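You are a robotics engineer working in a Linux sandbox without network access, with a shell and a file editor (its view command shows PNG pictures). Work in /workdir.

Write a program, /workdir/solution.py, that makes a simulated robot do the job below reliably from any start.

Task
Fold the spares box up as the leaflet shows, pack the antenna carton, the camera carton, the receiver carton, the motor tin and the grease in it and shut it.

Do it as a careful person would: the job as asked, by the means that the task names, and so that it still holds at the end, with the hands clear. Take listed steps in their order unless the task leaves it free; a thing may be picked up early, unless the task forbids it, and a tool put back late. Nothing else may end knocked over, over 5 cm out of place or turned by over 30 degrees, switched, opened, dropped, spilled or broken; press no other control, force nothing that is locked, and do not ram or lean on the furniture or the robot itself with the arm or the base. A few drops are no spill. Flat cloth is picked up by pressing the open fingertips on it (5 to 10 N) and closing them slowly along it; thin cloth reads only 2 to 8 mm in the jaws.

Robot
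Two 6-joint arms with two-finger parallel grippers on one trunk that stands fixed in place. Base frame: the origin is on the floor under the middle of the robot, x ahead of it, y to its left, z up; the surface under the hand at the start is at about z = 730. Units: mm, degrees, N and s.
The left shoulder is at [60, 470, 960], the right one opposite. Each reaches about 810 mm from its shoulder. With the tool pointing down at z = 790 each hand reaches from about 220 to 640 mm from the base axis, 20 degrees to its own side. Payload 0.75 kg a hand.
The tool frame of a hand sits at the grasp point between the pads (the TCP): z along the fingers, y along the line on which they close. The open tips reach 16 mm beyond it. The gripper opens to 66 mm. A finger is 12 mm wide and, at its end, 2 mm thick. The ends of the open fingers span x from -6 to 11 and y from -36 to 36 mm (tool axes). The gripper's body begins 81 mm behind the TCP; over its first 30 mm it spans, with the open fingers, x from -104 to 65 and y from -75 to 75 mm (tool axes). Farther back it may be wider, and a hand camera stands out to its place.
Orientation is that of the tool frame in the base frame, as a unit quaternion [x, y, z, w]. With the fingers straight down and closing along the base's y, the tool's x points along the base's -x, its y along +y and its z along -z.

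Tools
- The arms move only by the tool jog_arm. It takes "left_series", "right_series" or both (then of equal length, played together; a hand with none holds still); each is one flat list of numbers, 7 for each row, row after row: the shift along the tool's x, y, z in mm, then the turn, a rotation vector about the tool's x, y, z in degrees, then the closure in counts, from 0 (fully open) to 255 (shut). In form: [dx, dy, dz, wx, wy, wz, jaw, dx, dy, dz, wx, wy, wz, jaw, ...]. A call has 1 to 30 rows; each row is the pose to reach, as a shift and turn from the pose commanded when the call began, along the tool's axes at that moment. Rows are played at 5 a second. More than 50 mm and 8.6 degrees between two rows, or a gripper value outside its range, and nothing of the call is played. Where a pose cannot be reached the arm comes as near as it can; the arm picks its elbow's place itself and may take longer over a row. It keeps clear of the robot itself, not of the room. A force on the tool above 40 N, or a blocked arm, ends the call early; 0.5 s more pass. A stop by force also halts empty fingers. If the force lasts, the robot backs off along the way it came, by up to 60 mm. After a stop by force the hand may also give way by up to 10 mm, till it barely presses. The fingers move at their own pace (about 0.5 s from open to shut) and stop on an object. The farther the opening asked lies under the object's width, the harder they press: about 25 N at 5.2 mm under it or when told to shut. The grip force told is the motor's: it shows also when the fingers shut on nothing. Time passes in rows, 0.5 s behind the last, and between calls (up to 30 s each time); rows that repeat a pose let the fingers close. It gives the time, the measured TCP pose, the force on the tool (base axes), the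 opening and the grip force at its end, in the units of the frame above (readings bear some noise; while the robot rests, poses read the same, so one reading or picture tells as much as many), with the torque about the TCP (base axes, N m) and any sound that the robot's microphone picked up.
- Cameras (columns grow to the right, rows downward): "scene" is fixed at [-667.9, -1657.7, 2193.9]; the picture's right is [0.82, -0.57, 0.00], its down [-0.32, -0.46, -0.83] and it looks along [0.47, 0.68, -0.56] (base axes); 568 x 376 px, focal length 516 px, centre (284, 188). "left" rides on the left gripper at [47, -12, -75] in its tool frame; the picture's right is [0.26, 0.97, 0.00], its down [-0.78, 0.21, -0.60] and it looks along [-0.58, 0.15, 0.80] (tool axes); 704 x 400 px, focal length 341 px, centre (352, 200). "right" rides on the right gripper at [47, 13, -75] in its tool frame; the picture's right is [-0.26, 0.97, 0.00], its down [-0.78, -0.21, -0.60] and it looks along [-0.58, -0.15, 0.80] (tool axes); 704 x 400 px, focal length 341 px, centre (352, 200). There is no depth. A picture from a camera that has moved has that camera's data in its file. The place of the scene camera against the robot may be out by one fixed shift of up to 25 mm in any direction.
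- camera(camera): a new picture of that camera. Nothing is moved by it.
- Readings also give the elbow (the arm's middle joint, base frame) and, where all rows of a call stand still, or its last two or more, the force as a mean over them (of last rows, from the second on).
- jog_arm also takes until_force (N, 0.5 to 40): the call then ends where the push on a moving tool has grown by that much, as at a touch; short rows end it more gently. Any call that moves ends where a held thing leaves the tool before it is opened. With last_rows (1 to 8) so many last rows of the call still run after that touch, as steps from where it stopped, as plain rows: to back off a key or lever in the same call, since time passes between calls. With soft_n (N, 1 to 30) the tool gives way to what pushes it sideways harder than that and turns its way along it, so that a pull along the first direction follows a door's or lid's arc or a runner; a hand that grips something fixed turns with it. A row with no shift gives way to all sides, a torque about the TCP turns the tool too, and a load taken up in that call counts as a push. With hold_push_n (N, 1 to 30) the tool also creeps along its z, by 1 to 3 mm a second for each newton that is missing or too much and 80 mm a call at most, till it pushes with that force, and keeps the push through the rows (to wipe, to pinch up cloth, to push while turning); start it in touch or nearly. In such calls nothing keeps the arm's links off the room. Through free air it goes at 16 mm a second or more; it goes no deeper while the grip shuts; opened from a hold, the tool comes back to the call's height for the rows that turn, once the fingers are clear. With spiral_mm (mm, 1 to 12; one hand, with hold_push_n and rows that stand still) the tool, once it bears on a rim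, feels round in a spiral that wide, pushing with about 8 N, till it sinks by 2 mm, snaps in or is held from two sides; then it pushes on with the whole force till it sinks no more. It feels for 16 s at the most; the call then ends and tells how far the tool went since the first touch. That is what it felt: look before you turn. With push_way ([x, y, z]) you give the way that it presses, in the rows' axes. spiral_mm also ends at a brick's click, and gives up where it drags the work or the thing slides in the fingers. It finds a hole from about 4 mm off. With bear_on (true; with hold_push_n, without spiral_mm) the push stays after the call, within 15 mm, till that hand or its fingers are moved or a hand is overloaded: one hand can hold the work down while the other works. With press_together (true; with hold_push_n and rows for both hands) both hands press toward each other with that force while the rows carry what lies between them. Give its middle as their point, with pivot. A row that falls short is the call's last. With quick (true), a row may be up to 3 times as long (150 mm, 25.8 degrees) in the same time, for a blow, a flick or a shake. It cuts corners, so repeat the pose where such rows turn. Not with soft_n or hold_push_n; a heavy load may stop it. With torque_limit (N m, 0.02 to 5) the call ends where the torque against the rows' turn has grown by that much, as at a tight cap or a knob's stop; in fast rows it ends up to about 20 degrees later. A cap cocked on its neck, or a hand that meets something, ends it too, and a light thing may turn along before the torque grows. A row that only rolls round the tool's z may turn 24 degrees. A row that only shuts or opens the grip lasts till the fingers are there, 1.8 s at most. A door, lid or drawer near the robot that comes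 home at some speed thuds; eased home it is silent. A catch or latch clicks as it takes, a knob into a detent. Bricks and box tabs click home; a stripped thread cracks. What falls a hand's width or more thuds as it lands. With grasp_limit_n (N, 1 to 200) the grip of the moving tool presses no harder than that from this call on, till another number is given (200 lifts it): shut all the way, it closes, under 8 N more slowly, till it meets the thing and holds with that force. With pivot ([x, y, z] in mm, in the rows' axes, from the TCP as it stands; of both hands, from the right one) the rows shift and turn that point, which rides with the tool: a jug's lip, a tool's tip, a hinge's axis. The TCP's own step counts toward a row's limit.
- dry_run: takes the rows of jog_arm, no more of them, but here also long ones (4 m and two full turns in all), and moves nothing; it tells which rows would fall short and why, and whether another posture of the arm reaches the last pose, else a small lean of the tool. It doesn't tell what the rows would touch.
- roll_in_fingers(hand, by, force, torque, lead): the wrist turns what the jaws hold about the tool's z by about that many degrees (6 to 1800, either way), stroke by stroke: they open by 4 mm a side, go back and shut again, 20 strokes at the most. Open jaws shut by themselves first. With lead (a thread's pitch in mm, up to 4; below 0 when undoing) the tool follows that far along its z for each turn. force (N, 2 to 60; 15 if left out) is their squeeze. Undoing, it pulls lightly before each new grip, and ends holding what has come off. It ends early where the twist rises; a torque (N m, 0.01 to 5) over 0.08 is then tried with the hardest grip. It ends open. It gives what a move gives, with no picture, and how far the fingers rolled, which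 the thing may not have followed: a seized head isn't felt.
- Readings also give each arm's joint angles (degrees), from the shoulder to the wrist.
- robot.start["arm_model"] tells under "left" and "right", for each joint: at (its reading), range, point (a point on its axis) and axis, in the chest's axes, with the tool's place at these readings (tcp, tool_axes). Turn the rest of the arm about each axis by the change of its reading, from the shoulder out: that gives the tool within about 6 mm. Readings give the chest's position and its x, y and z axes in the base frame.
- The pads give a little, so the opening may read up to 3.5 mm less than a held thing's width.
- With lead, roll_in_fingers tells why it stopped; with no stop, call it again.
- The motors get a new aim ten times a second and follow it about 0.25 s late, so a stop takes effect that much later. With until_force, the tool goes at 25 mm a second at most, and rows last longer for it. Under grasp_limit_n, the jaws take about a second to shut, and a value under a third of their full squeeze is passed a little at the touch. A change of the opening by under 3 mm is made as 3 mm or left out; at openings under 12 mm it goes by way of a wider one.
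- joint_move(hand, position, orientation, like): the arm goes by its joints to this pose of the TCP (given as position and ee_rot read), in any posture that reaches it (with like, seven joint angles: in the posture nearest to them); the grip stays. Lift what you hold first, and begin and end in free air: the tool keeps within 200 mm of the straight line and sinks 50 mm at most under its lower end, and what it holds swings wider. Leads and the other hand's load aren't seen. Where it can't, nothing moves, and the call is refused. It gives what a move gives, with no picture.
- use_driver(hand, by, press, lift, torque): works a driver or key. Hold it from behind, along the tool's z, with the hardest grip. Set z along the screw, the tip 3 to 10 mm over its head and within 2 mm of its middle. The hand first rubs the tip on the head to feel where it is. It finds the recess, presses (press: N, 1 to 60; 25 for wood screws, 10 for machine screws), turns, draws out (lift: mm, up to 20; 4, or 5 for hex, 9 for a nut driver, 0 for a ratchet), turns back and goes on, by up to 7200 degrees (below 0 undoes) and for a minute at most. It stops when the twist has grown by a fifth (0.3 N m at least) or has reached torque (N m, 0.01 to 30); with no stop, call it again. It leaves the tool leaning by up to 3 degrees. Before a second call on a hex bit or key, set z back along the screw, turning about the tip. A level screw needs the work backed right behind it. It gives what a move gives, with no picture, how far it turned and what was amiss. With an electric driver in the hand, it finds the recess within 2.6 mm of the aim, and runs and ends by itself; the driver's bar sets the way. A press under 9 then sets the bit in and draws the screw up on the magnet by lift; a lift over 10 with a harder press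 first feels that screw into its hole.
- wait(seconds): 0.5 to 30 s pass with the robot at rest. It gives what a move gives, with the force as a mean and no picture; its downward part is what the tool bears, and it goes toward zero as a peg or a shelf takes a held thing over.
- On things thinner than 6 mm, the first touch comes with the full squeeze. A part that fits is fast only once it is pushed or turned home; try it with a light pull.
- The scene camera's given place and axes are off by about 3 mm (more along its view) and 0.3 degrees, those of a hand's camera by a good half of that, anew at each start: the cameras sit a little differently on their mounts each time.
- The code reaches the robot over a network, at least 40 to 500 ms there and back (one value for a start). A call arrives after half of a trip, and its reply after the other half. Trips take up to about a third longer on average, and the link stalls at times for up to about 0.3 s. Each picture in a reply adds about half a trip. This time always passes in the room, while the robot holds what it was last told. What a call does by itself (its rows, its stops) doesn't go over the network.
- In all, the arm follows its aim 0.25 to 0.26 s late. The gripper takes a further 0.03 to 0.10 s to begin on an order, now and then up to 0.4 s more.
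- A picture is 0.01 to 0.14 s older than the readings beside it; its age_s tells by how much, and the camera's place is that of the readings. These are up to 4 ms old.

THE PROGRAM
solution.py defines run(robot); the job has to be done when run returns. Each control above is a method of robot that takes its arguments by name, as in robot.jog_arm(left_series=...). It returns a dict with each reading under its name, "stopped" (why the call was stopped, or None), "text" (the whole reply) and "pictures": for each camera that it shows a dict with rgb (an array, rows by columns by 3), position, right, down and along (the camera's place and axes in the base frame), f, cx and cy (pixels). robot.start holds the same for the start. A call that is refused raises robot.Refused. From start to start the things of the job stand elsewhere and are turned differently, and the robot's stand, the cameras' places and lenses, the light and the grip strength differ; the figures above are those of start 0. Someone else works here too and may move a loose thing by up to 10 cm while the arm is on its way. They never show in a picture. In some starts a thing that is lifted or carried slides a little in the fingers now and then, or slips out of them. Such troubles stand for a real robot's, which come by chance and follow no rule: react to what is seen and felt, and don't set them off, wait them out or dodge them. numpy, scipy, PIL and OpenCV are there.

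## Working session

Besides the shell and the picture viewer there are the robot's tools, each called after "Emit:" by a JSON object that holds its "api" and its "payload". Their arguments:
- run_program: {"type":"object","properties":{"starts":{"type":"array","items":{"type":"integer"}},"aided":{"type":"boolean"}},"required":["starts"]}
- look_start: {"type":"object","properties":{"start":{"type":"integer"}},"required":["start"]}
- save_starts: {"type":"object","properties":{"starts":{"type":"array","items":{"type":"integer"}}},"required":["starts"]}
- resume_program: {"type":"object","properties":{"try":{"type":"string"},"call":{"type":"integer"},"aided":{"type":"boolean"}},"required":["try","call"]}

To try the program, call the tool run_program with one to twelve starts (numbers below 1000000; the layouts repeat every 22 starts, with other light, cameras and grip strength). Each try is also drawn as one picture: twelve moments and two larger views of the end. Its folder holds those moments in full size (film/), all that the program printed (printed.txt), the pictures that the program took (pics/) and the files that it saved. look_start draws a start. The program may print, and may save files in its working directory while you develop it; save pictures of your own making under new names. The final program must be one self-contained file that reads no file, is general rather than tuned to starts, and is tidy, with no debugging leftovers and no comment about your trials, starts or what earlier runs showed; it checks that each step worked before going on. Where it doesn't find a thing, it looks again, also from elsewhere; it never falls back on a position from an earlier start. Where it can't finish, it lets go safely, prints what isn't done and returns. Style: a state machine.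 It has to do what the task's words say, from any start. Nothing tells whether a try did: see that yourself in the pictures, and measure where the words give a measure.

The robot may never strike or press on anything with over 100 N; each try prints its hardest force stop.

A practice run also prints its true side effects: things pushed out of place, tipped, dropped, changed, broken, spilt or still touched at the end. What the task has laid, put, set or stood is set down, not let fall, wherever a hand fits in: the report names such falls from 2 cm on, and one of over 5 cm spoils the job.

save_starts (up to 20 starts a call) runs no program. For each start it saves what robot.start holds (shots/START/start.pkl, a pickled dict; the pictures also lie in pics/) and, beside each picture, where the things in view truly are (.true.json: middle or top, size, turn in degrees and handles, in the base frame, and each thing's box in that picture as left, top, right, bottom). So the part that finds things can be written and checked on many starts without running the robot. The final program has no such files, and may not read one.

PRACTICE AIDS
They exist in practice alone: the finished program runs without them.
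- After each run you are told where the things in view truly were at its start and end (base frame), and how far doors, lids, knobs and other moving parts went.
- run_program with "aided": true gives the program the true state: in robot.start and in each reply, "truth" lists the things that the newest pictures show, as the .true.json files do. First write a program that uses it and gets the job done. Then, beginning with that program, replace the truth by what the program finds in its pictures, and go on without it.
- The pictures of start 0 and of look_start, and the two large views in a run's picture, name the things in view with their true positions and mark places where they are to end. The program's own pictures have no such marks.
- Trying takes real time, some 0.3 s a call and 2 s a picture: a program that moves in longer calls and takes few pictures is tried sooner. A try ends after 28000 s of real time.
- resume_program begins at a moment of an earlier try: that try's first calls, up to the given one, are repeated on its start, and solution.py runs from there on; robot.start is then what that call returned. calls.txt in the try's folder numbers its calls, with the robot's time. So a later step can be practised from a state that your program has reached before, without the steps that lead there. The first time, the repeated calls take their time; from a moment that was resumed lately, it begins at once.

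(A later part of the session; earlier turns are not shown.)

```bash
cd /workdir; cat src/3_box.py
```

```text
class Cameras:
    """Points the hand cameras and takes their pictures."""

    ATTITUDES = ((15, 0), (15, 15), (30, 0), (30, 15), (0, 0), (0, 15), (-15, 15), (-15, 30), (-30, 30))

    def __init__(self, rig):
        self.rig, self.white = rig, {}
        self.mounts = {name: self.mount(name, rig.robot.start["pictures"][name]) for name in SIGN}

    def mount(self, name, shot):
        axes = Rotation.from_matrix(np.column_stack([shot["right"], shot["down"], shot["along"]]))
        return inverse(self.rig.hands[name].reading) @ frame(shot["position"], axes.as_rotvec(degrees=True))

    def viewpoint(self, name, target, height, yaw=0, attitudes=ATTITUDES):
        """A tool pose, this high over the table, from which the target (x, y) is in the middle of the picture."""
        arm = self.rig.hands[name].arm
        for tilt, lean in attitudes:
            pose = rx(-SIGN[name] * lean) @ rz(SIGN[name] * yaw) @ ry(tilt) @ DOWN
            along, eye = (pose @ self.mounts[name])[:3, 2:].T
            pose[:3, 3] = (*target[:2], TABLE) - eye + along * (height + eye[2]) / along[2]
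            lowest = apply(pose, np.vstack(HAND_SOLIDS + finger_solids(66)))[:, 2].min()
            if pose[0, 3] > 180 and lowest > TABLE + 50 and arm.room([pose, raised(pose, -25)]) > 10:
                return pose
        return None

    def take(self, name):
        shot = self.rig.call("camera", camera=name)["pictures"][name]
        hand, other = self.rig.hands[name], self.rig.hands[OTHER[name]]
        self.mounts[name] = self.mount(name, shot)
        blockers = [apply(hand.pose, solid) for solid in finger_solids(hand.gap)]
        blockers += [apply(other.pose, solid) for solid in finger_solids(other.gap) + HAND_SOLIDS]
        lens = shot["f"], np.array([shot["cx"], shot["cy"]]) - 0.5, shot["rgb"].shape[:2]
        picture = Picture(hand.arm.camera(hand.joints, self.mounts[name]), lens, blockers, shot["rgb"], self.white.get(name))
        self.white[name] = picture.white
        return picture

    def look(self, name, target, height=190, yaw=0, attitudes=ATTITUDES):
        """A picture of a place on the table; None if the hand cannot get it into view."""
        pose = self.viewpoint(name, target, height, yaw, attitudes)
        if pose is None:
            return None
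        self.rig.play({name: self.rig.route(name, Way(pose, 66), 130)}, step=35, turn=8, dwell=1, free=True)
        return self.take(name)


# ------------------------------------------------------------------------------------------------ folding the box

SIDES_PLACE, HEM_PLACE = on_table(315, 0, 0), on_table(330, -62, 90)
WINGS_PLACE, PACKING_PLACE = on_table(470, 0, 180), on_table(330, -28, 90)
HEM = ("front wall", "wall top", "inner wall")
LID = ("back wall", "lid", "flap")


def over_panels(*panels, behind=0.0):
    """The point (y, z) reached from a crease along panels given as (fold, length), and so far behind the last."""
    angles = np.cumsum([fold for fold, _ in panels])
    along = sum(length * ray(angle) for angle, (_, length) in zip(angles, panels))
    return (0, CARD / 2) + along - behind * ray(angles[-1] + 90)


class Box:
    """What is known of the box, and the ways to measure, move and hold it."""

    # Where a hand looks from to calibrate its arm: u of the target, height, yaw, tilt and lean.
    POSTURES = ((40, 280, 0, 15, 0), (130, 110, 0, -15, 30), (190, 100, -40, 0, 0), (-50, 110, -120, 0, 30),
                (-50, 110, 0, 30, 45), (60, 110, 160, 15, 45), (-50, 140, 160, 30, -10))

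    def __init__(self, rig, cameras):
        self.rig, self.cameras = rig, cameras
        self.pose, self.folds = None, dict.fromkeys(list(MODEL.panels)[1:], 0.0)
        self.guesses, self.moved, self.picture = [], (), None
        self.watch, self.hold = ("left", 40, 0), None

    def find(self):
        """The flat card's rough pose, from the first place where a camera sees enough of it."""
        for name, target in (("left", (420, 90)), ("right", (420, 40)), ("left", (420, 260)), ("right", (420, -180))):
            self.rig.rest(OTHER[name])
            picture = self.cameras.look(name, target, 300)
            pose = search(picture, self.folds, range(-180, 180, 8))
            fit = align(picture, pose, self.folds, [], UNCALIBRATED)
            if fit.found > 100 and fit.share > 0.6:
                return on_table(*fit.pose[:2, 3], yaw_of(fit.pose))
        raise Trouble("the flat box is not to be seen")

    def calibrate(self):
        """Measures the flat card from several postures of each arm, and fits the arms' errors to that."""
        arms = {name: hand.arm for name, hand in self.rig.hands.items()}
        pose, sightings = self.find(), []
        for name, hand in self.rig.hands.items():
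            self.rig.rest(OTHER[name])
            for u, height, yaw, tilt, lean in self.POSTURES:
                attitudes = [(tilt - less, lean + more) for less, more in product((0, 12, 24), (0, 12, 24))]
                picture = self.cameras.look(name, apply(pose, (u, 0, 0)), height, yaw, attitudes)
                if picture is None:
                    continue
                fit = align(picture, pose, self.folds, [], UNCALIBRATED, (40, 24, 12, 6, 3, 3))
                if fit.share < 0.85:
                    guess = search(picture, self.folds, yaw_of(pose) + np.arange(-16, 17, 8))
                    fit = max(fit, align(picture, guess, self.folds, [], UNCALIBRATED), key=lambda each: each.found)
                if fit.found > 50 and fit.share > 0.7:
                    sightings.append(Sighting(name, hand.joints, self.cameras.mounts[name],
                                              inverse(picture.camera) @ fit.pose, fit.information))
                    pose, misfit = calibrate(arms, sightings, pose)
                    if misfit > 150:
                        raise Trouble("the box did not lie still")
            if sum(sighting.name == name for sighting in sightings) < 5:
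                raise Trouble(f"the {name} camera saw too little of the box")
        self.pose = pose

    def expect(self, *outcomes, certain=False):
        """Notes how the creases may stand next, likeliest first. Unless certain, they may also differ or stay as they are."""
        self.guesses = [{**self.folds, **outcome} for outcome in outcomes] + [self.folds] * (not certain)
        self.moved = () if certain else sorted({name for outcome in outcomes for name in outcome})

    def inspect(self):
        """Measures the box's pose and creases, if anything has touched it; searches if it is not where it was."""
        if not self.guesses:
            return
        name, u, v = self.watch
        for height, yaw, part in ((190, 0, 1), (260, -20, 0.5), (320, 15, 0)):
            picture = self.cameras.look(name, apply(self.pose, (u * part, v * part, 0)), height, yaw)
            if picture is None:
                continue
            fit = measure(picture, self.pose, self.guesses, self.moved)
            if fit.share < 0.6:
                pose = search(picture, self.guesses[0], yaw_of(self.pose) + np.arange(-96, 97, 8))
                fit = max(fit, measure(picture, pose, self.guesses, self.moved), key=lambda each: each.found)
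            if fit.found > 50 and fit.share > 0.5:
                self.pose, self.folds = on_table(*fit.pose[:2, 3], yaw_of(fit.pose)), fit.angles
                self.guesses, self.moved, self.picture = [], (), picture
                return
        raise Trouble("the box does not look as it should")

    def bench(self, name, u, v):
        """A hand's bench at a point of the box, with the box's axes that come nearest to the robot's."""
        return Bench(self.rig, name, self.pose @ at(u, v, 0) @ rz(-90 * round(yaw_of(self.pose) / 90)))

    def is_at(self, place, slack=1):
        shift, turn = apart(self.pose, place)
        return shift < 9 * slack and turn < 4 * slack

    def let_go(self):
        if self.hold:
            self.hold = None
            self.guesses = self.guesses or [self.folds]
        self.rig.rest(*sorted(SIGN, key=lambda name: -self.rig.hands[name].pose[2, 3]))

    def bring(self, place):
        for _ in range(4):
            if self.is_at(place):
                return
            self.let_go()
            self.expect()
            walls = [name for name in SIGN if self.folds[name + " side"] > 70]
            if walls:
                self.carry(place, walls)
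            else:
                self.drag(place)
            self.rig.rest(OTHER[self.watch[0]])
            self.inspect()
        if not self.is_at(place, 2):
            raise Trouble("the box cannot be moved to its place")

    def drag(self, place):
        """Slides the flat card with the fingertips of both hands."""
        poses, paths = glide(self.pose, place), {}
        for name, hand in self.rig.hands.items():
            choices = [[at(*apply(pose, (u, v * SIGN[name], CARD))) @ rx(-SIGN[name] * lean) @ DOWN @ FINGERTIPS
                        for pose in poses] for (u, v), lean in product(((0, 108), (45, 75), (-35, 75)), (10, 20, 30, 38))]
            paths[name] = max(choices, key=lambda path, arm=hand.arm: min(arm.room(path), 14))
        for name, path in paths.items():
            self.rig.go(name, Way(raised(path[0], 10), 0), exact=False)
        self.rig.play({name: [Way(path[0], 0), Way(path[0], 0, (0, 0, -7))] for name, path in paths.items()}, step=4)
        pulls = {name: (path[-1] - path[0])[:2, 3] / (apart(path[0], path[-1])[0] + 3) * 3 for name, path in paths.items()}
        self.rig.play({name: [Way(pose, 0, (*pulls[name], -7)) for pose in path] + [Way(path[-1], 0, (0, 0, -7))]
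                       for name, path in paths.items()}, step=10)
        self.rig.play({name: [Way(hand.pose, 0), Way(raised(hand.pose, 12), 0), Way(raised(hand.pose, 60), 0)]
                       for name, hand in self.rig.hands.items()}, step=12)
        self.pose = place

    def carry(self, place, walls):
        """Takes the box by one of its standing sides and slides it."""
        poses = glide(self.pose, place)
        choices = [(name, [pose @ at(0, SIDE_V * SIGN[wall], 28) @ rz(turn) @ DOWN @ FINGERTIPS for pose in poses])
                   for name in SIGN for wall in walls for turn in (0, 180)]
        name, path = max(choices, key=lambda choice: self.rig.hands[choice[0]].arm.room(choice[1]))
        self.rig.go(name, Way(raised(path[0], 30), 36), clear=100)
        self.rig.play({name: [Way(path[0], 36)] + [Way(path[0], 0)] * 4}, step=10)
        if self.rig.hands[name].gap > 1.0:
            self.pose = place
            self.rig.play({name: [Way(pose, 0) for pose in path[1:]]}, step=15, turn=6)
        end = self.rig.hands[name].aim.pose
        self.rig.play({name: [Way(end, 30), Way(end, 30), Way(raised(end, 60), 30)]}, step=12)

    def prepare(self, place, worker, watch, hold):
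        """Has the box at its place, held by the other hand at (u, v, lean, force) and measured by the worker's camera."""
        self.watch = worker, *watch
        if self.hold == (worker, hold) and self.is_at(place, 2.5):
            return
        self.bring(place)
        self.let_go()
        u, v, lean, force = hold
        bench = self.bench(OTHER[worker], u, v)
        self.hold = worker, hold
        self.expect()
        bench.go(bench.tips((0, 13), lean, 0))
        bench.play(bench.tips((0, CARD), lean, 0), bench.tips((0, CARD), lean, 0, (0, -force)), step=4)
        self.inspect()
        if apart(self.bench(OTHER[worker], u, v).pose, bench.pose)[0] > 12 or not self.is_at(place, 2.5):
            raise Trouble("the box has moved")


class Folder:
    """The folds. Card springs back, so each crease is taken well past the angle at which it is to stay."""

    def __init__(self, rig, box):
        self.rig, self.box = rig, box

    def pry(self, bench, reach, gap, lean, push, lift, top=45):
        """Raises a flat panel by the friction of a finger pushed against its edge. Tells whether it came along."""
        holder = self.rig.hands[OTHER[bench.hand.name]]
        held = holder.aim

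        def push_on(keys, step):
            ways = [bench.outer(point, lean + more, gap, force) for point, more, force in keys]
            braces = [Way(held.pose, held.gap, held.force - np.multiply(way.force, (0.6, 0.6, 0))) for way in ways]
            self.rig.play({bench.hand.name: ways, holder.name: braces}, step=step)

        start = -reach - 9
        bench.go(bench.outer((start, 50), lean, gap), bench.outer((start, 6), lean, gap))
        bench.play(bench.outer((start, -3), lean, gap), step=3)
        bench.pose = raised(bench.pose, np.clip(bench.outer_place()[1], -3, 2.5))
        bench.hand.aim = bench.outer((start, 0), lean, gap)
        push_on([((start + 3, 0), 0, (0, -2)), ((-reach, 0), 0, (2, -3)), ((-reach, 0), 0, (push, -3))], 3)
        edge = bench.outer_place()[0]
        bench.hand.aim = bench.outer((edge, 0), lean, gap, (push, -3))
        crease = np.array([edge + reach, 0])
        under = crease[0] > 10
        if not under:
            push_on([(crease + reach * ray(a), a / 4, lift * min(a / 14, 1) * ray(a + 90)
                      - push * np.interp(a, (20, 45), (1, 0.6)) * ray(a)) for a in (0, 2, 5, *range(10, top + 1, 5))], 5)
        end, lean = bench.outer_place(), lean + (0 if under else top / 4)
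        bench.hand.settle()
        push_on([(point, 0, (0, 0)) for point in (end, end + (-8, 2), (start - 6, end[1] + 2))], 8)
        return under or (abs(np.linalg.norm(end - crease) - reach) < 7 and end[1] > 0.4 * reach)

    def sweep(self, bench, reach, top, force, leans, gaps):
        """Pushes a raised panel over from behind; the lean and the opening change on the way."""
        def way(angle, share=1):
            radius = np.interp(angle, (0, 30, 70), (reach - 2, reach - 9, 0.72 * reach))
            gap = np.interp(angle, (100, 150), gaps)
            push = share * force * np.interp(angle, (10, 90, 180), (0, 0.8, 1.3)) * ray(angle + 90)
            y, z = over_panels((angle, radius), behind=1.5 if gap else 3.5)
            return bench.outer((y, max(z, 4)), np.interp(angle, (30, 110), leans), gap, push)

        bench.go(bench.outer((-reach - 14, 22), leans[0], gaps[0]), bench.outer((-reach - 9, 4), leans[0], gaps[0]), clear=0)
        bench.play(*(way(angle) for angle in (*range(2, top, 8), top)), step=5, dwell=2)
        clear = [bench.outer((-0.9 * reach, z), leans[1], gaps[0]) for z in (0.8 * reach, reach + 30)]
        bench.play(*(way(angle, 0) for angle in np.arange(top - 10, top / 2, -12)), *clear, step=8)

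    def side(self, name):
        box = self.box
        box.prepare(SIDES_PLACE, name, (20, 50 * SIGN[name]), (0, -30 * SIGN[name], 27, 15))
        bench, side = box.bench(name, 0, SIDE_V * SIGN[name]), name + " side"
        box.expect({side: 86, name + " front ear": -38, name + " back ear": -38}, {side: 30})
        if box.folds[side] > 55 or self.pry(bench, 46, 66, 10, 14, 4.5):
            self.sweep(bench, 46, 170, 4, (30, 26), (66, 14))

    def ear(self, name, which):
        """Pinches an ear of a standing side from above and turns it inward."""
        box, end = self.box, 1 if which == "back" else -1
        box.prepare(SIDES_PLACE, name, (20, 50 * SIGN[name]), (0, -30 * SIGN[name], 27, 15))
        bench, ear = box.bench(name, end * EAR_U, SIDE_V * SIGN[name]), f"{name} {which} ear"
        side, start, top, rest = box.folds[name + " side"], box.folds[ear], 156, 85

        def pinch(angle, gap=0, height=27, side=84):
            place = at(0, 0, CARD / 2) @ rx(90 - side) @ rz(end * angle) @ at(end * 34, 0, height)
            return bench.way(place @ rz(90 - end * 90) @ DOWN @ FINGERTIPS, gap)

        box.expect({ear: 80})
        bench.go(pinch(start, 36, 75, side), pinch(start, 36, 52, side))
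        bench.play(pinch(start, 36, 27, side), *[pinch(start, 0, 27, side)] * 4, step=10)
        if bench.hand.gap < 1:
            rest = start
        else:
            bench.play(*(pinch(angle) for angle in (*np.arange(start, top, 8), top)), turn=8, dwell=1)
            bench.play(*(pinch(angle) for angle in np.linspace(top, rest, 10)), turn=8)
        bench.play(*[pinch(rest, 20, 27, side)] * 3, pinch(rest, 20, 80, side), step=12)

    def flatten_back_ear(self, name):
        """Squeezes a back ear against its side, so that it stays clear of the rising back wall. Tells if it was caught."""
        box = self.box
        box.prepare(SIDES_PLACE, name, (20, 50 * SIGN[name]), (0, -30 * SIGN[name], 27, 15))
        bench = box.bench(name, EAR_U, SIDE_V * SIGN[name])

        def finger(x, y, gap=66, height=24, lean=10):
            return bench.way(at(x, y, height) @ rx(lean) @ rz(180) @ DOWN @ FINGERTIPS @ at(0, gap / 2, 0), gap)

        box.expect({name + " back ear": 95})
        bench.go(finger(32, 24, height=80), finger(32, 24, height=52))
        bench.play(finger(30, 24), *(finger(*-38 * ray(angle) * (1, -1)) for angle in (55, 75, 95, 115, 135)),
                   finger(-28, 20, 40), finger(-28, 10, 16, lean=7), *[finger(-28, 4.5, 0, lean=4)] * 4, step=12)
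        caught = bench.hand.gap > 3.5
        bench.play(*[finger(-28, 20, 30)] * 2, finger(-28, 20, 30, 85), step=12)
        return caught

    def hem_bench(self, held_at=30):
        self.box.prepare(HEM_PLACE, "right", (-60, 0), (held_at, 0, 38, 17))
        return self.box.bench("right", -FRONT_U, 0)

    def raise_front(self):
        bench, front = self.hem_bench(), HEM[0]
        self.box.expect({front: 41}, {front: 12})
        if self.box.folds[front] > 15 or self.pry(bench, 97, 66, 10, 9, 3, top=40):
            self.sweep(bench, 97, 88, 2.5, (30, 22), (40, 40))

    def crease_wall_top(self):
        """Pinches the front panel just beyond the front wall and bends it there."""
        bench, start = self.hem_bench(), self.box.folds[HEM[0]]

        def pinch(front, top, gap=0, along=1):
            return bench.tips(over_panels((front, WALL), (top, along)), 90 - front - top, gap)

        self.box.expect(dict(zip(HEM, (30, 40, 0))))
        bench.go(pinch(start, 0, 30, 85), pinch(start, 0, 30, 62))
        bench.play(pinch(start, 0, 30), *[pinch(start, 0)] * 4, step=10)
        if bench.hand.gap < 1:
            return bench.play(*[pinch(start, 0, 30)] * 2, pinch(start, 0, 30, 85), step=12)
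        bench.play(*(pinch(*angles) for angles in tween([(start, 0), (14, 92)], 12)))
        return bench.play(pinch(31, 45), *[pinch(31, 45, 20)] * 2, pinch(31, 45, 20, 75))

    def roll_hem(self, bench):
        """Stands the front wall up and rolls the inner wall over the ears, till its tabs drag on the base."""
        def roll(front, top, inner, along, lean, gap, push, down, behind=2.5):
            point = over_panels((front, WALL), (top, WALL_TOP), (inner, along), behind=behind)
            return bench.inner(point, lean, gap, (push, -down))

        def shove(front, lean, behind=1.5):
            return bench.outer(over_panels((front, 38), behind=behind), lean, 46)

        start = [self.box.folds[name] for name in HEM]
        keys = [(*start, 26, 15, 54, 0, 0), (82, 55, 3, 26, 15, 54, 3, 0), (84, 75, 10, 26, 15, 54, 2, 5),
                (86, 80, 25, 27, 12, 52, 1, 8), (88, 82, 45, 30, 8, 46, 0, 6), (89, 85, 60, 35, 2, 36, 0, 3)]
        self.box.expect(dict(zip(HEM, (50, 53, 45))), dict(zip(HEM, (45, 50, 10))))
        if start[2] < 30:
            bench.go(roll(*keys[0], 28).raised(60), roll(*keys[0], 28))
            bench.play(*(roll(*key) for key in tween(keys[:2], 5) + tween(keys[1:], 2)[1:]), step=8)
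        else:
            bench.go(shove(start[0], 45, 25).raised(60), shove(start[0], 45, 25))
            bench.play(*(shove(*key) for key in tween([(start[0], 45), (88, 25)], 5)),
                       *(roll(*key) for key in ((88, 60, 55, 30, 12, 42, 0, 0), *keys[-2:])), step=8)

    def lock_hem(self):
        """Squeezes the hem shut and presses its tabs into their slots. Tells whether they clicked."""
        bench = self.hem_bench(48)

        def clamp(y, z, lean, gap, down=0):
            return bench.inner((y, z), lean, gap, (0, -down))

        self.roll_hem(bench)
        self.box.expect(dict(zip(HEM, (90, 90, 89))), dict(zip(HEM, (50, 53, 52))), certain=True)
        self.rig.heard = ""
        for _ in range(2):
            # Rocking the hand one way lifts the tabs over the base, rocking it back sets them into the slots.
            bench.play(clamp(27, 8, -4, 30), clamp(27, 7, -7, 30), step=4, grasp_limit_n=200)
            squeeze = ((22, -7, 22), (16, -5, 14), (10, -3, 6), (6, -1, 0), (6, 1, 0), (5, -1, 0), (5, -4, 0))
            for y, lean, gap in squeeze:
                bench.play(clamp(y, 7, lean, gap, 2), dwell=1)
            bench.play(clamp(5, 7, -2, 0), dwell=3, grasp_limit_n=9)
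            bench.play(*[clamp(5, 7, -2, 0, 18)] * 3, clamp(5, 7, -2, 0))
            if "click" in self.rig.heard:
                break
        bench.play(*[clamp(16, 8, 2, 24)] * 2, clamp(16, 62, 2, 24), step=8, grasp_limit_n=200)
        bench.play(*[clamp(7, 62, 0, 0)] * 2, clamp(7, 53, 0, 0), step=5)
        bench.play(clamp(7, 49, 0, 0), *[clamp(7, 49, 0, 0, 18)] * 2, clamp(7, 50, 0, 0), clamp(7, 70, 0, 0), step=5)
        return "click" in self.rig.heard

    def flap(self):
        box = self.box
        box.prepare(HEM_PLACE, "left", (215, 0), (176, 0, 36, 17))
        bench = box.bench("left", FLAP_U, 0)
        box.expect({"flap": 62}, {"flap": 20})
        if self.pry(bench, 37, 18, 20, 16, 7):
            self.sweep(bench, 37, 125, 7, (33, 45), (0, 0))

    def wing(self, side):
        box, name = self.box, side if abs(yaw_of(WINGS_PLACE)) < 90 else OTHER[side]
        box.prepare(WINGS_PLACE, name, (140, 45 * SIGN[side]), (170, -8 * SIGN[side], 34, 18))
        bench, wing = box.bench(name, WING_U, WING_V * SIGN[side]), side + " wing"
        box.expect({wing: 92}, {wing: 25})
        if box.folds[wing] > 55 or self.pry(bench, 39, 30, 13, 16, 6):
            self.sweep(bench, 38, 172, 5, (30, 28), (50, 14))

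    def back_the_box(self):
        """Stands the right fingertips before the front wall, so that the box cannot slide away from its lid."""
        self.box.bring(PACKING_PLACE)
        self.box.let_go()
        self.box.inspect()
        self.box.let_go()
        stop = self.box.bench("right", -FRONT_U - CARD / 2, 0)
        stop.go(stop.tips((-25, 90), 40, 0), stop.tips((-14, 36), 40, 0))
        stop.play(stop.tips((-3.5, 36), 40, 0), step=4)

    def crease_back(self, bench):
        """Pulls the lid up by its flap, which bends the back wall's crease and leaves room for a finger."""
        flap = self.box.folds["flap"]

        def pinch(back, gap=0, along=13, bend=0, pull=0):
            point = over_panels((back, FLAP_U - BACK_U), (flap - bend, along))
            return bench.tips(point, 90 - back - flap + bend, gap, pull * (ray(back) + ray(back + 90) / 2))

        bench.go(pinch(0, 34, 75), pinch(0, 34, 45))
        bench.play(pinch(0, 34), *[pinch(0)] * 4, step=10)
        rest = 24 * (bench.hand.gap > 1)
        if rest:
            bench.play(*(pinch(56 * share, bend=7 * share, pull=4) for share in np.linspace(0, 1, 13)[1:]), step=15)
            bench.play(*(pinch(back) for back in np.linspace(46, rest, 4)), step=15)
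        bench.play(*[pinch(rest, 24)] * 2, pinch(rest, 24, 60), step=15)

    def raise_back(self):
        self.back_the_box()
        self.box.watch = "left", 110, 0
        self.box.expect({"back wall": 22, "lid": 2})
        self.crease_back(self.box.bench("left", BACK_U, 0))

    def shut(self):
        """The left hand stands the back wall up and swings the lid over while the right hand tucks the flap in."""
        box = self.box
        self.back_the_box()
        bench, front = box.bench("left", BACK_U, 0), box.bench("right", BACK_U, 0)
        back_wall, lid_length = LID_U - BACK_U, FLAP_U - LID_U

        def lift(back, lid, lean, force=0, along=98, gap=0, behind=2):
            point = over_panels((back, back_wall), (lid, along + 16), behind=behind) - 16 * ray(max(back + lid, 113 - lean))
            return bench.inner(point, lean, gap, force * ray(back + lid + 90))

        def clamp(lid, force, push):
            upper = over_panels((90, back_wall), (lid, 52), behind=2)
            span = upper - (-2.5, 32)
            return bench.inner(upper, np.degrees(np.arctan2(span[1], span[0])), np.linalg.norm(span) - 2,
                               force * ray(lid + 180) + (push, 0))

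        def tuck(lid, flap, force=0, behind=2):
            point = over_panels((90, back_wall), (lid, lid_length), (flap, 22), behind=behind)
            return front.outer(point * (-1, 1), 45, 0, force * ray(180 + lid + flap) * (-1, 1))

        box.watch = "left", 20, 0
        box.expect(dict(zip(LID, (89, 91, 88))), dict(zip(LID, (45, 40, 65))), dict(zip(LID, (88, 70, 65))))
        bench.go(bench.tips((-200, 120), 40, 0), lift(14, 0, 52, behind=12), clear=130)
        keys = [(20, 2, 52, 0, 98, 0), (45, 10, 52, 1, 98, 0), (70, 12, 52, 1.5, 98, 0), (84, 14, 52, 2, 80, 30),
                (86, 22, 54, 3, 52, 64), (90, 45, 53, 4, 52, 64)]
        bench.play(*(lift(*key) for key in tween(keys, 3)[1:]), *(clamp(lid, 5, 4) for lid in (50, 55, 60, 64)), step=10)
        self.rig.play({"right": [front.outer((-142, 36), 42, 0), front.outer((-154, 75), 45, 0), tuck(64, 62, 0, 10)],
                       "left": [clamp(64, 5, 1)]}, step=10)
        self.rig.play({"right": [tuck(64, 62), tuck(64, 85, 3), tuck(64, 110, 6), tuck(70, 108, 6), tuck(77, 102, 6)],
                       "left": [clamp(64, 5, 1), clamp(64, 5, 4), clamp(64, 5, 8), clamp(70, 5, 8), clamp(77, 6, 8)]}, step=6)
        self.rig.play({"right": [tuck(77, 90), tuck(77, 90, 0, 20)], "left": [clamp(77, 7, 4), clamp(77, 7, 3)]}, step=6)
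        bench.play(clamp(84, 7, 3), clamp(90, 7, 3), step=6, dwell=2)
        bench.hand.settle()
        pose = bench.hand.pose
        bench.play(bench.hand.aim, *(Way(at(0, y, z) @ pose, 66) for y, z in ((12, 12), (60, 70))), step=8)
        box.let_go()
```

```bash
cd /workdir; cat src/4_job.py; cat build.sh; cat tr.sh; ls dev
```

```text
# ------------------------------------------------------------------------------------------- handling the spares

def in_work_area(points, box):
    """Which table points the card or the hands will sweep while the box is moved and folded."""
    flat = np.vstack(MODEL.solids(np.eye(4), {}))
    swept = np.vstack([apply(pose, flat)[:, :2] for pose in glide(box, SIDES_PLACE, 2)])
    hull = cv2.convexHull(swept.astype(np.float32))
    dragged = np.array([cv2.pointPolygonTest(hull, (float(x), float(y)), True) > -15 for x, y in points[:, :2]])
    x, y = points[:, :2].T
    return dragged | ((x < 470) & (y > -255) & (y < 300)) | ((np.hypot(x - 322, y + 15) < 300) & (y > -190))


class Stock:
    """Where the spares are, and the ways to move them."""

    SURVEY = ((450, 150), (450, 380), (560, 260), (330, 260))
    MAP_CENTRE, MAP_HALF, MAP_CELL = np.array([450.0, 0.0]), 140, 4.0

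    def __init__(self, rig, cameras, box):
        self.rig, self.cameras, self.box = rig, cameras, box
        self.places, self.bare, self.in_hand, self.tries = {}, None, None, Counter()

    def spot(self, picture, spare):
        """A spare's pose in a picture, whether it stands on the table or on the card."""
        pose = find_spare(picture, spare)
        if pose is not None and (np.abs(apply(inverse(self.box.pose), pose[:3, 3])[:2] - (75, 0)) < (145, SIDE_V)).all():
            return find_spare(picture, spare, CARD)
        return pose

    def survey(self):
        """Looks the table over for the spares and for bare places."""
        pictures, views = [], {}
        for name in sorted(SIGN, key=lambda name: abs(self.rig.hands[name].pose[1, 3])):
            self.rig.rest(OTHER[name])
            for x, y in self.SURVEY[:2]:
                pictures.append(self.cameras.look(name, (x, y * SIGN[name]), 280))
        for picture, spare in product(pictures, SPARES):
            pose = self.spot(picture, spare)
            if pose is not None:
                views.setdefault(spare.name, []).append((np.linalg.norm((pose - picture.camera)[:3, 3]), pose))
        self.places = {name: min(found, key=lambda view: view[0])[1] for name, found in views.items()}
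        self.bare = bare_table(pictures, self.MAP_CENTRE, self.MAP_HALF, self.MAP_CELL)
        for spare in SPARES:
            if spare.name not in self.places:
                self.locate(spare)

    def locate(self, spare):
        """Finds a spare: where it was last, then from higher up, then all over the table."""
        last = self.places.pop(spare.name, None)
        looks = [] if last is None else [(spare.hand, last[:2, 3], 150), (spare.hand, last[:2, 3] + (40, 0), 260)]
        looks += [(name, (x, y * SIGN[name]), 240) for name in (spare.hand, OTHER[spare.hand]) for x, y in self.SURVEY[::-1]]
        for name, target, height in looks:
            self.rig.rest(OTHER[name])
            picture = self.cameras.look(name, target, height, attitudes=((25, 0), (25, 15), *Cameras.ATTITUDES))
            pose = None if picture is None else self.spot(picture, spare)
            if pose is not None:
                self.places[spare.name] = pose
                return
        raise Trouble(f"the {spare.name} is not to be seen")

    def outline(self, spare):
        return apply(self.places[spare.name], spare.solid())

    def is_in_the_way(self, spare):
        shoulder = self.rig.hands[spare.hand].arm.shoulder
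        far = np.linalg.norm((self.places[spare.name][:3, 3] - shoulder)[:2]) > 560
        return far or in_work_area(self.outline(spare), self.box.pose).any()

    def slot(self, spare):
        u, v, yaw = spare.slot
        return self.box.pose @ at(u, v, CARD) @ rz(yaw)

    def is_packed(self, spare):
        """Whether a spare stands near enough to its slot to leave room for the others and for the wings and flap."""
        step = step_between(self.slot(spare), self.places[spare.name])
        u, v, _ = apply(inverse(self.box.pose), self.outline(spare)).T
        last = all(self.tries[each.name] for each in SPARES)
        slack = 3 if last else 1 + max(self.tries[spare.name] - 1, 0) / 2
        return (np.linalg.norm(step[:2]) < 5 * slack and (spare.round or abs((step[5] + 90) % 180 - 90) < 6 * slack)
                and u.min() > -47 and u.max() < 57 and np.abs(v).max() < 77)

    def free_spots(self, spare):
        """Bare places outside the work area, the handiest first."""
        steps = np.arange(-self.MAP_HALF, self.MAP_HALF + 1) * self.MAP_CELL
        points = np.stack(np.meshgrid(*(self.MAP_CENTRE[:, None] + steps), indexing="ij"), -1)[::2, ::2].reshape(-1, 2)
        room = cv2.distanceTransform(self.bare, cv2.DIST_L2, 5)[::2, ::2].ravel() * self.MAP_CELL
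        radius = np.hypot(*spare.size[:2]) / 2
        for other in SPARES:
            if other is not spare and other.name in self.places:
                gap = np.linalg.norm(points - self.places[other.name][:2, 3], axis=1) - np.hypot(*other.size[:2]) / 2
                room = np.minimum(room, gap)
        reach = np.linalg.norm(points - self.rig.hands[spare.hand].arm.shoulder[:2], axis=1)
        usable = (room > radius + 8) & (reach < 550) & (points[:, 0] > 330) & (np.abs(points[:, 1]) < 470)
        points, cost = points[usable], (0.05 * reach + np.maximum(radius + 24 - room, 0) * 4)[usable]
        for angle in range(0, 360, 45):
            outside = ~in_work_area(points + (radius + 8) * ray(angle), self.box.pose) if len(points) else []
            points, cost = points[outside], cost[outside]
        return points[np.argsort(cost)]

    def is_clear(self, spare, pose, opening):
        """Whether open fingers at this pose keep off the other spares."""
        fingers = apply(pose, block((-8, 3, 15), (-opening / 2 - 8, -opening / 2, opening / 2, opening / 2 + 8), (16,)))
        for other in SPARES:
            if other is not spare and other.name in self.places:
                hull = cv2.convexHull(self.outline(other)[:, :2].astype(np.float32))
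                if any(cv2.pointPolygonTest(hull, (float(x), float(y)), True) > -2 for x, y, _ in fingers):
                    return False
        return True

    def plan(self, spare, goal, exact):
        """Tool poses that take a spare to a goal, and its width between the jaws. An exact goal also fixes its yaw."""
        arm, start = self.rig.hands[spare.hand].arm, self.places[spare.name]
        length, width, height = spare.size
        turns = (0, 180) if exact or spare.round or length > 58 else (0, 180, 90, 270)
        pitches = (0, 10, -10, 18, -18, 28, -28, 38, -38)[:5 if exact else 9]
        options = product(pitches, (0,) if exact else (0, 10, -10, 20, -20, 26, -26), turns,
                          range(0, 360, 15) if spare.round else (0, 180), (0,) if exact else (0, 30, -30, 60, -60, 90, -90))
        choices = []
        for pitch, roll, turn, spin, twist in options:
            source = start @ rz(spin)
            target = goal if exact else on_table(*goal[:2, 3], yaw_of(source) + twist)
            yaws = [(yaw_of(pose) + turn + 180) % 360 - 180 for pose in (source, target)]
            cost = abs(pitch) + 3 * abs(roll) + 20 * (turn % 180 > 0) + 0.1 * abs(yaws[0] - yaws[1]) + 0.05 * np.abs(yaws).sum()
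            choices.append((cost, len(choices), source, target, pitch, roll, turn))
        for (_, _, source, target, pitch, roll, turn), wary in (
                (choice, wary) for wary in (True, False) for choice in sorted(choices)):
            across = length if turn % 180 else width
            depth = max(height - 11, 2 + (across / 2 + 8) * abs(np.sin(np.radians(roll))))
            grasp = at(spare.grip * exact, 0, depth) @ rz(turn) @ rx(roll) @ ry(pitch) @ DOWN @ FINGERTIPS
            if arm.room([source @ grasp]) < 4 or (wary and not self.is_clear(spare, source @ grasp, min(across + 16, 66))):
                continue
            carried = [raised(pose, np.interp(apart(pose, self.box.pose)[0], (180, 250), (55, 44)) if exact else 38)
                       for pose in glide(source, target, 8)]
            path = [pose @ grasp for pose in (source, *carried, target)]
            if arm.room(path) > 4:
                return path, across
        raise Trouble(f"the {spare.name} cannot be reached")

    def take(self, spare, goal, exact):
        """Looks at a spare from just above and grips it. Returns the rest of its path."""
        name, hand = spare.hand, self.rig.hands[spare.hand]
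        self.rig.rest(OTHER[name])
        for _ in range(4):
            path, across = self.plan(spare, goal, exact)
            hover = path[0] @ at(25, 0, -80)
            self.rig.go(name, Way(hover, 66), clear=100, exact=False)
            pose = self.spot(self.cameras.take(name), spare)
            if pose is None:
                self.locate(spare)
                if apart(self.plan(spare, goal, exact)[0][0], path[0])[0] < 5:
                    break
            else:
                self.places[spare.name] = pose
                if apart(self.plan(spare, goal, exact)[0][0], path[0])[0] < 25:
                    break
        path, across = self.plan(spare, goal, exact)
        opening = min(across + 16, 66)
        self.rig.go(name, Way(raised(path[0], 52), opening), clear=60, exact=False)
        self.rig.lower(name, Way(path[0], opening), 34, 19)
        if hand.pose[2, 3] > path[0][2, 3] + 3.5:
            self.rig.play({name: [Way(path[0], opening, (0, 0, -4))]})
        if hand.pose[2, 3] < path[0][2, 3] + 6:
            self.in_hand = spare, across, path[0]
            self.rig.play({name: [Way(path[0], across - 6)]}, dwell=3)
        self.check_grip(spare, across)
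        return path[1:], across

    def check_grip(self, spare, across):
        if not across - 4.5 < self.rig.hands[spare.hand].gap < across + 6:
            raise Trouble(f"the {spare.name} is not well in the fingers")

    def move(self, spare, goal, exact):
        name, hand = spare.hand, self.rig.hands[spare.hand]
        path, across = self.take(spare, goal, exact)
        self.rig.play({name: [Way(path[0], across - 6)]}, step=12)
        self.check_grip(spare, across)
        self.rig.play({name: [Way(pose, across - 6) for pose in path[1:-1]]}, step=22, turn=8, free=True)
        self.check_grip(spare, across)
        self.rig.lower(name, Way(raised(path[-1], -0.5), across - 6), *((40, 27) if exact else (20,)))
        self.check_grip(spare, across)
        if hand.pose[2, 3] > path[-1][2, 3] + 7:
            raise Trouble(f"the {spare.name} came down on something")
        self.in_hand, self.places[spare.name] = None, goal
        self.rig.play({name: [Way(path[-1], across + 6)] * 3 + [Way(raised(path[-1], 70), across + 6)]}, step=10)

    def put_back(self):
        """Sets a spare that is still in the fingers down where it came from."""
        spare, across, source = self.in_hand
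        hand = self.rig.hands[spare.hand]
        self.in_hand = None
        if hand.gap > across - 4.5 and apart(hand.pose, source)[0] > 8:
            self.rig.go(spare.hand, Way(raised(source, 15), across - 6), clear=70)
            self.rig.play({spare.hand: [Way(source, across - 6)]}, step=8)
        self.rig.play({spare.hand: [Way(hand.pose, min(across + 12, 66))] * 3}, free=True)

    def park(self, spare):
        spots = self.free_spots(spare)
        if not len(spots):
            raise Trouble(f"there is no room for the {spare.name}")
        cv2.circle(self.bare, (np.round((spots[0] - self.MAP_CENTRE) / self.MAP_CELL) + self.MAP_HALF).astype(int)[::-1].tolist(), 2, 0, -1)
        self.move(spare, on_table(*spots[0]), exact=False)
        self.locate(spare)

    def pack(self, spare):
        self.box.watch = spare.hand, 10, 0
        self.box.expect()
        self.move(spare, self.slot(spare), exact=True)
        self.tries[spare.name] += 1

    def review(self):
        """Measures the spares that should be in the box, in the newest picture of it or else one by one."""
        for spare in SPARES:
            if spare.name not in self.places:
                self.locate(spare)
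            elif apart(self.places[spare.name], self.box.pose)[0] < 170:
                pose = self.spot(self.box.picture, spare)
                if pose is None:
                    self.locate(spare)
                else:
                    self.places[spare.name] = pose


# ------------------------------------------------------------------------------------------------------- the job

class State(Enum):
    CALIBRATE = "find the flat box"
    CLEAR = "make room for folding"
    SIDES = "fold the sides up"
    EARS = "fold the ears in"
    HEM = "fold and lock the front wall"
    FLAP = "crease the lid's flap"
    WINGS = "crease the lid's wings"
    PACK = "pack the spares"
    SHUT = "shut the lid"
    DONE = "done"


class Job:
    """The state machine. A visit to a state checks what has been reached, then does one action or moves on."""

    VISITS, TROUBLES = 18, 5

    def __init__(self, robot):
        self.rig = Rig(robot)
        self.cameras = Cameras(self.rig)
        self.box = Box(self.rig, self.cameras)
        self.folder = Folder(self.rig, self.box)
        self.stock = Stock(self.rig, self.cameras, self.box)
        self.state, self.visits, self.troubles, self.felt = State.CALIBRATE, Counter(), Counter(), set()

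    def calibrate(self):
        for name, hand in self.rig.hands.items():
            hand.arm.errors = Arm.PERFECT
            self.rig.swing(name, at(330, 300 * SIGN[name], 1000) @ DOWN)
        self.box.calibrate()
        return State.CLEAR

    def clear(self):
        stock = self.stock
        if stock.bare is None or len(stock.places) < len(SPARES):
            stock.survey()
        in_the_way = [spare for spare in SPARES if stock.is_in_the_way(spare)]
        if not in_the_way:
            self.box.expect()
            self.rig.rest("right")
            return State.SIDES
        stock.park(max(in_the_way, key=lambda spare: (spare.hand, spare.size[0])))
        return State.CLEAR

    def sides(self):
        self.box.inspect()
        for name in ("right", "left"):
            if self.box.folds[name + " side"] < 76:
                self.folder.side(name)
                return State.SIDES
        return State.EARS

    def ears(self):
        self.box.inspect()
        for name in ("left", "right"):
            if self.box.folds[name + " back ear"] < 55:
                self.folder.ear(name, "back")
            elif name + " back ear" not in self.felt:
                if self.folder.flatten_back_ear(name):
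                    self.felt.add(name + " back ear")
            elif self.box.folds[name + " front ear"] < 55:
                self.folder.ear(name, "front")
            else:
                continue
            return State.EARS
        return State.HEM

    def hem(self):
        self.box.inspect()
        front, top, inner = (self.box.folds[name] for name in HEM)
        if "tabs" in self.felt and front > 80:
            return State.FLAP
        if top + inner > 25:
            if self.folder.lock_hem():
                self.felt.add("tabs")
        elif front > 30:
            self.folder.crease_wall_top()
        else:
            self.folder.raise_front()
        return State.HEM

    def flap(self):
        self.box.inspect()
        if self.box.folds["flap"] > 48:
            return State.WINGS
        self.folder.flap()
        return State.FLAP

    def wings(self):
        self.box.inspect()
        for side in SIGN:
            if self.box.folds[side + " wing"] < 84:
                self.folder.wing(side)
                return State.WINGS
        return State.PACK

    def pack(self):
        box, stock = self.box, self.stock
        if box.hold or not box.is_at(PACKING_PLACE, 2.5):
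            box.let_go()
            box.watch = "left", 30, 0
            box.bring(PACKING_PLACE)
        box.inspect()
        stock.review()
        for spare in SPARES:
            if not stock.is_packed(spare):
                stock.pack(spare)
                return State.PACK
        return State.SHUT

    def shut(self):
        self.box.inspect()
        back, lid, _ = (self.box.folds[name] for name in LID)
        if back > 82 and back + lid > 174:
            return State.DONE
        if back < 12:
            self.folder.raise_back()
        else:
            self.folder.shut()
        return State.SHUT

    def let_go(self):
        """Sets down what is carried, opens the fingers and draws both hands back."""
        if self.stock.in_hand:
            self.stock.put_back()
        for name, hand in self.rig.hands.items():
            hand.settle()
            if hand.pose[2, 3] < TABLE + 130:
                gap = max(hand.gap, 20) if hand.gap > 1 else 0
                self.rig.play({name: [Way(hand.pose, gap)] * 3 + [Way(hand.pose @ at(0, 0, -45), gap)]},
                              step=12, grasp_limit_n=200)
        self.box.let_go()

    def step(self):
        """One visit to the present state."""
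        self.visits[self.state] += 1
        try:
            self.state = getattr(self, self.state.name.lower())()
        except Trouble as trouble:
            print(f"Trouble while trying to {self.state.value}: {trouble}")
            self.troubles[self.state] += 1
            self.recover()

    def recover(self):
        for _ in range(3):
            try:
                return self.let_go()
            except Trouble as trouble:
                print(f"Trouble while letting go: {trouble}")
        return None

    def run(self):
        while self.state is not State.DONE:
            if self.visits[self.state] >= self.VISITS or self.troubles[self.state] >= self.TROUBLES:
                states = list(State)
                print("Not done: " + "; ".join(state.value for state in states[states.index(self.state):-1]))
                break
            self.step()
        else:
            print("The box is folded, packed and shut.")
        self.recover()


def run(robot):
    Job(robot).run()
#!/bin/bash
# usage: build.sh final | build.sh dev ['python dict of harness options']
cd /workdir
cat src/1_geo.py src/2_vis.py src/3_box.py src/4_job.py > dev/prog.py
cp dev/prog.py solution.py
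if [ "$1" = dev ]; then
cat >> solution.py <<EOT


import sys; sys.path.insert(0,'/workdir/dev')
import harness
def run(robot):
    harness.run(robot, globals(), **${2:-{\}})
EOT
fi
python -m pyflakes dev/prog.py 2>/dev/null; python -c "import ast;ast.parse(open('solution.py').read())"; wc -l dev/prog.py
#!/bin/bash
# tr.sh [run folder or latest] : compact trace
d=${1:-$(ls -d /workdir/runs/* | tail -1)}; [ -d "$d" ] || d=/workdir/runs/$d
sed 's/prepare\///; s/hem_bench\///' $d/trace.txt | grep -v -E "(go/go|rest/go|let_go/rest|inspect/look) \|[LR] e=[^|]* g=[0-9.]*$" | cut -c1-${W:-175}
__pycache__
ang.py
clear.py
data.py
dry.py
harness.py
ident.py
kin.py
lib.py
mont.py
mot.py
ops.py
ops2.py
p_hem.py
post.py
prog.py
scenes0.png
scenes1.png
scenes2.png
scenes3.png
shots.py
stiff.py
summ.py
tintest.py
v.png
v.py
v2.png
vis.py
vis0.py
```

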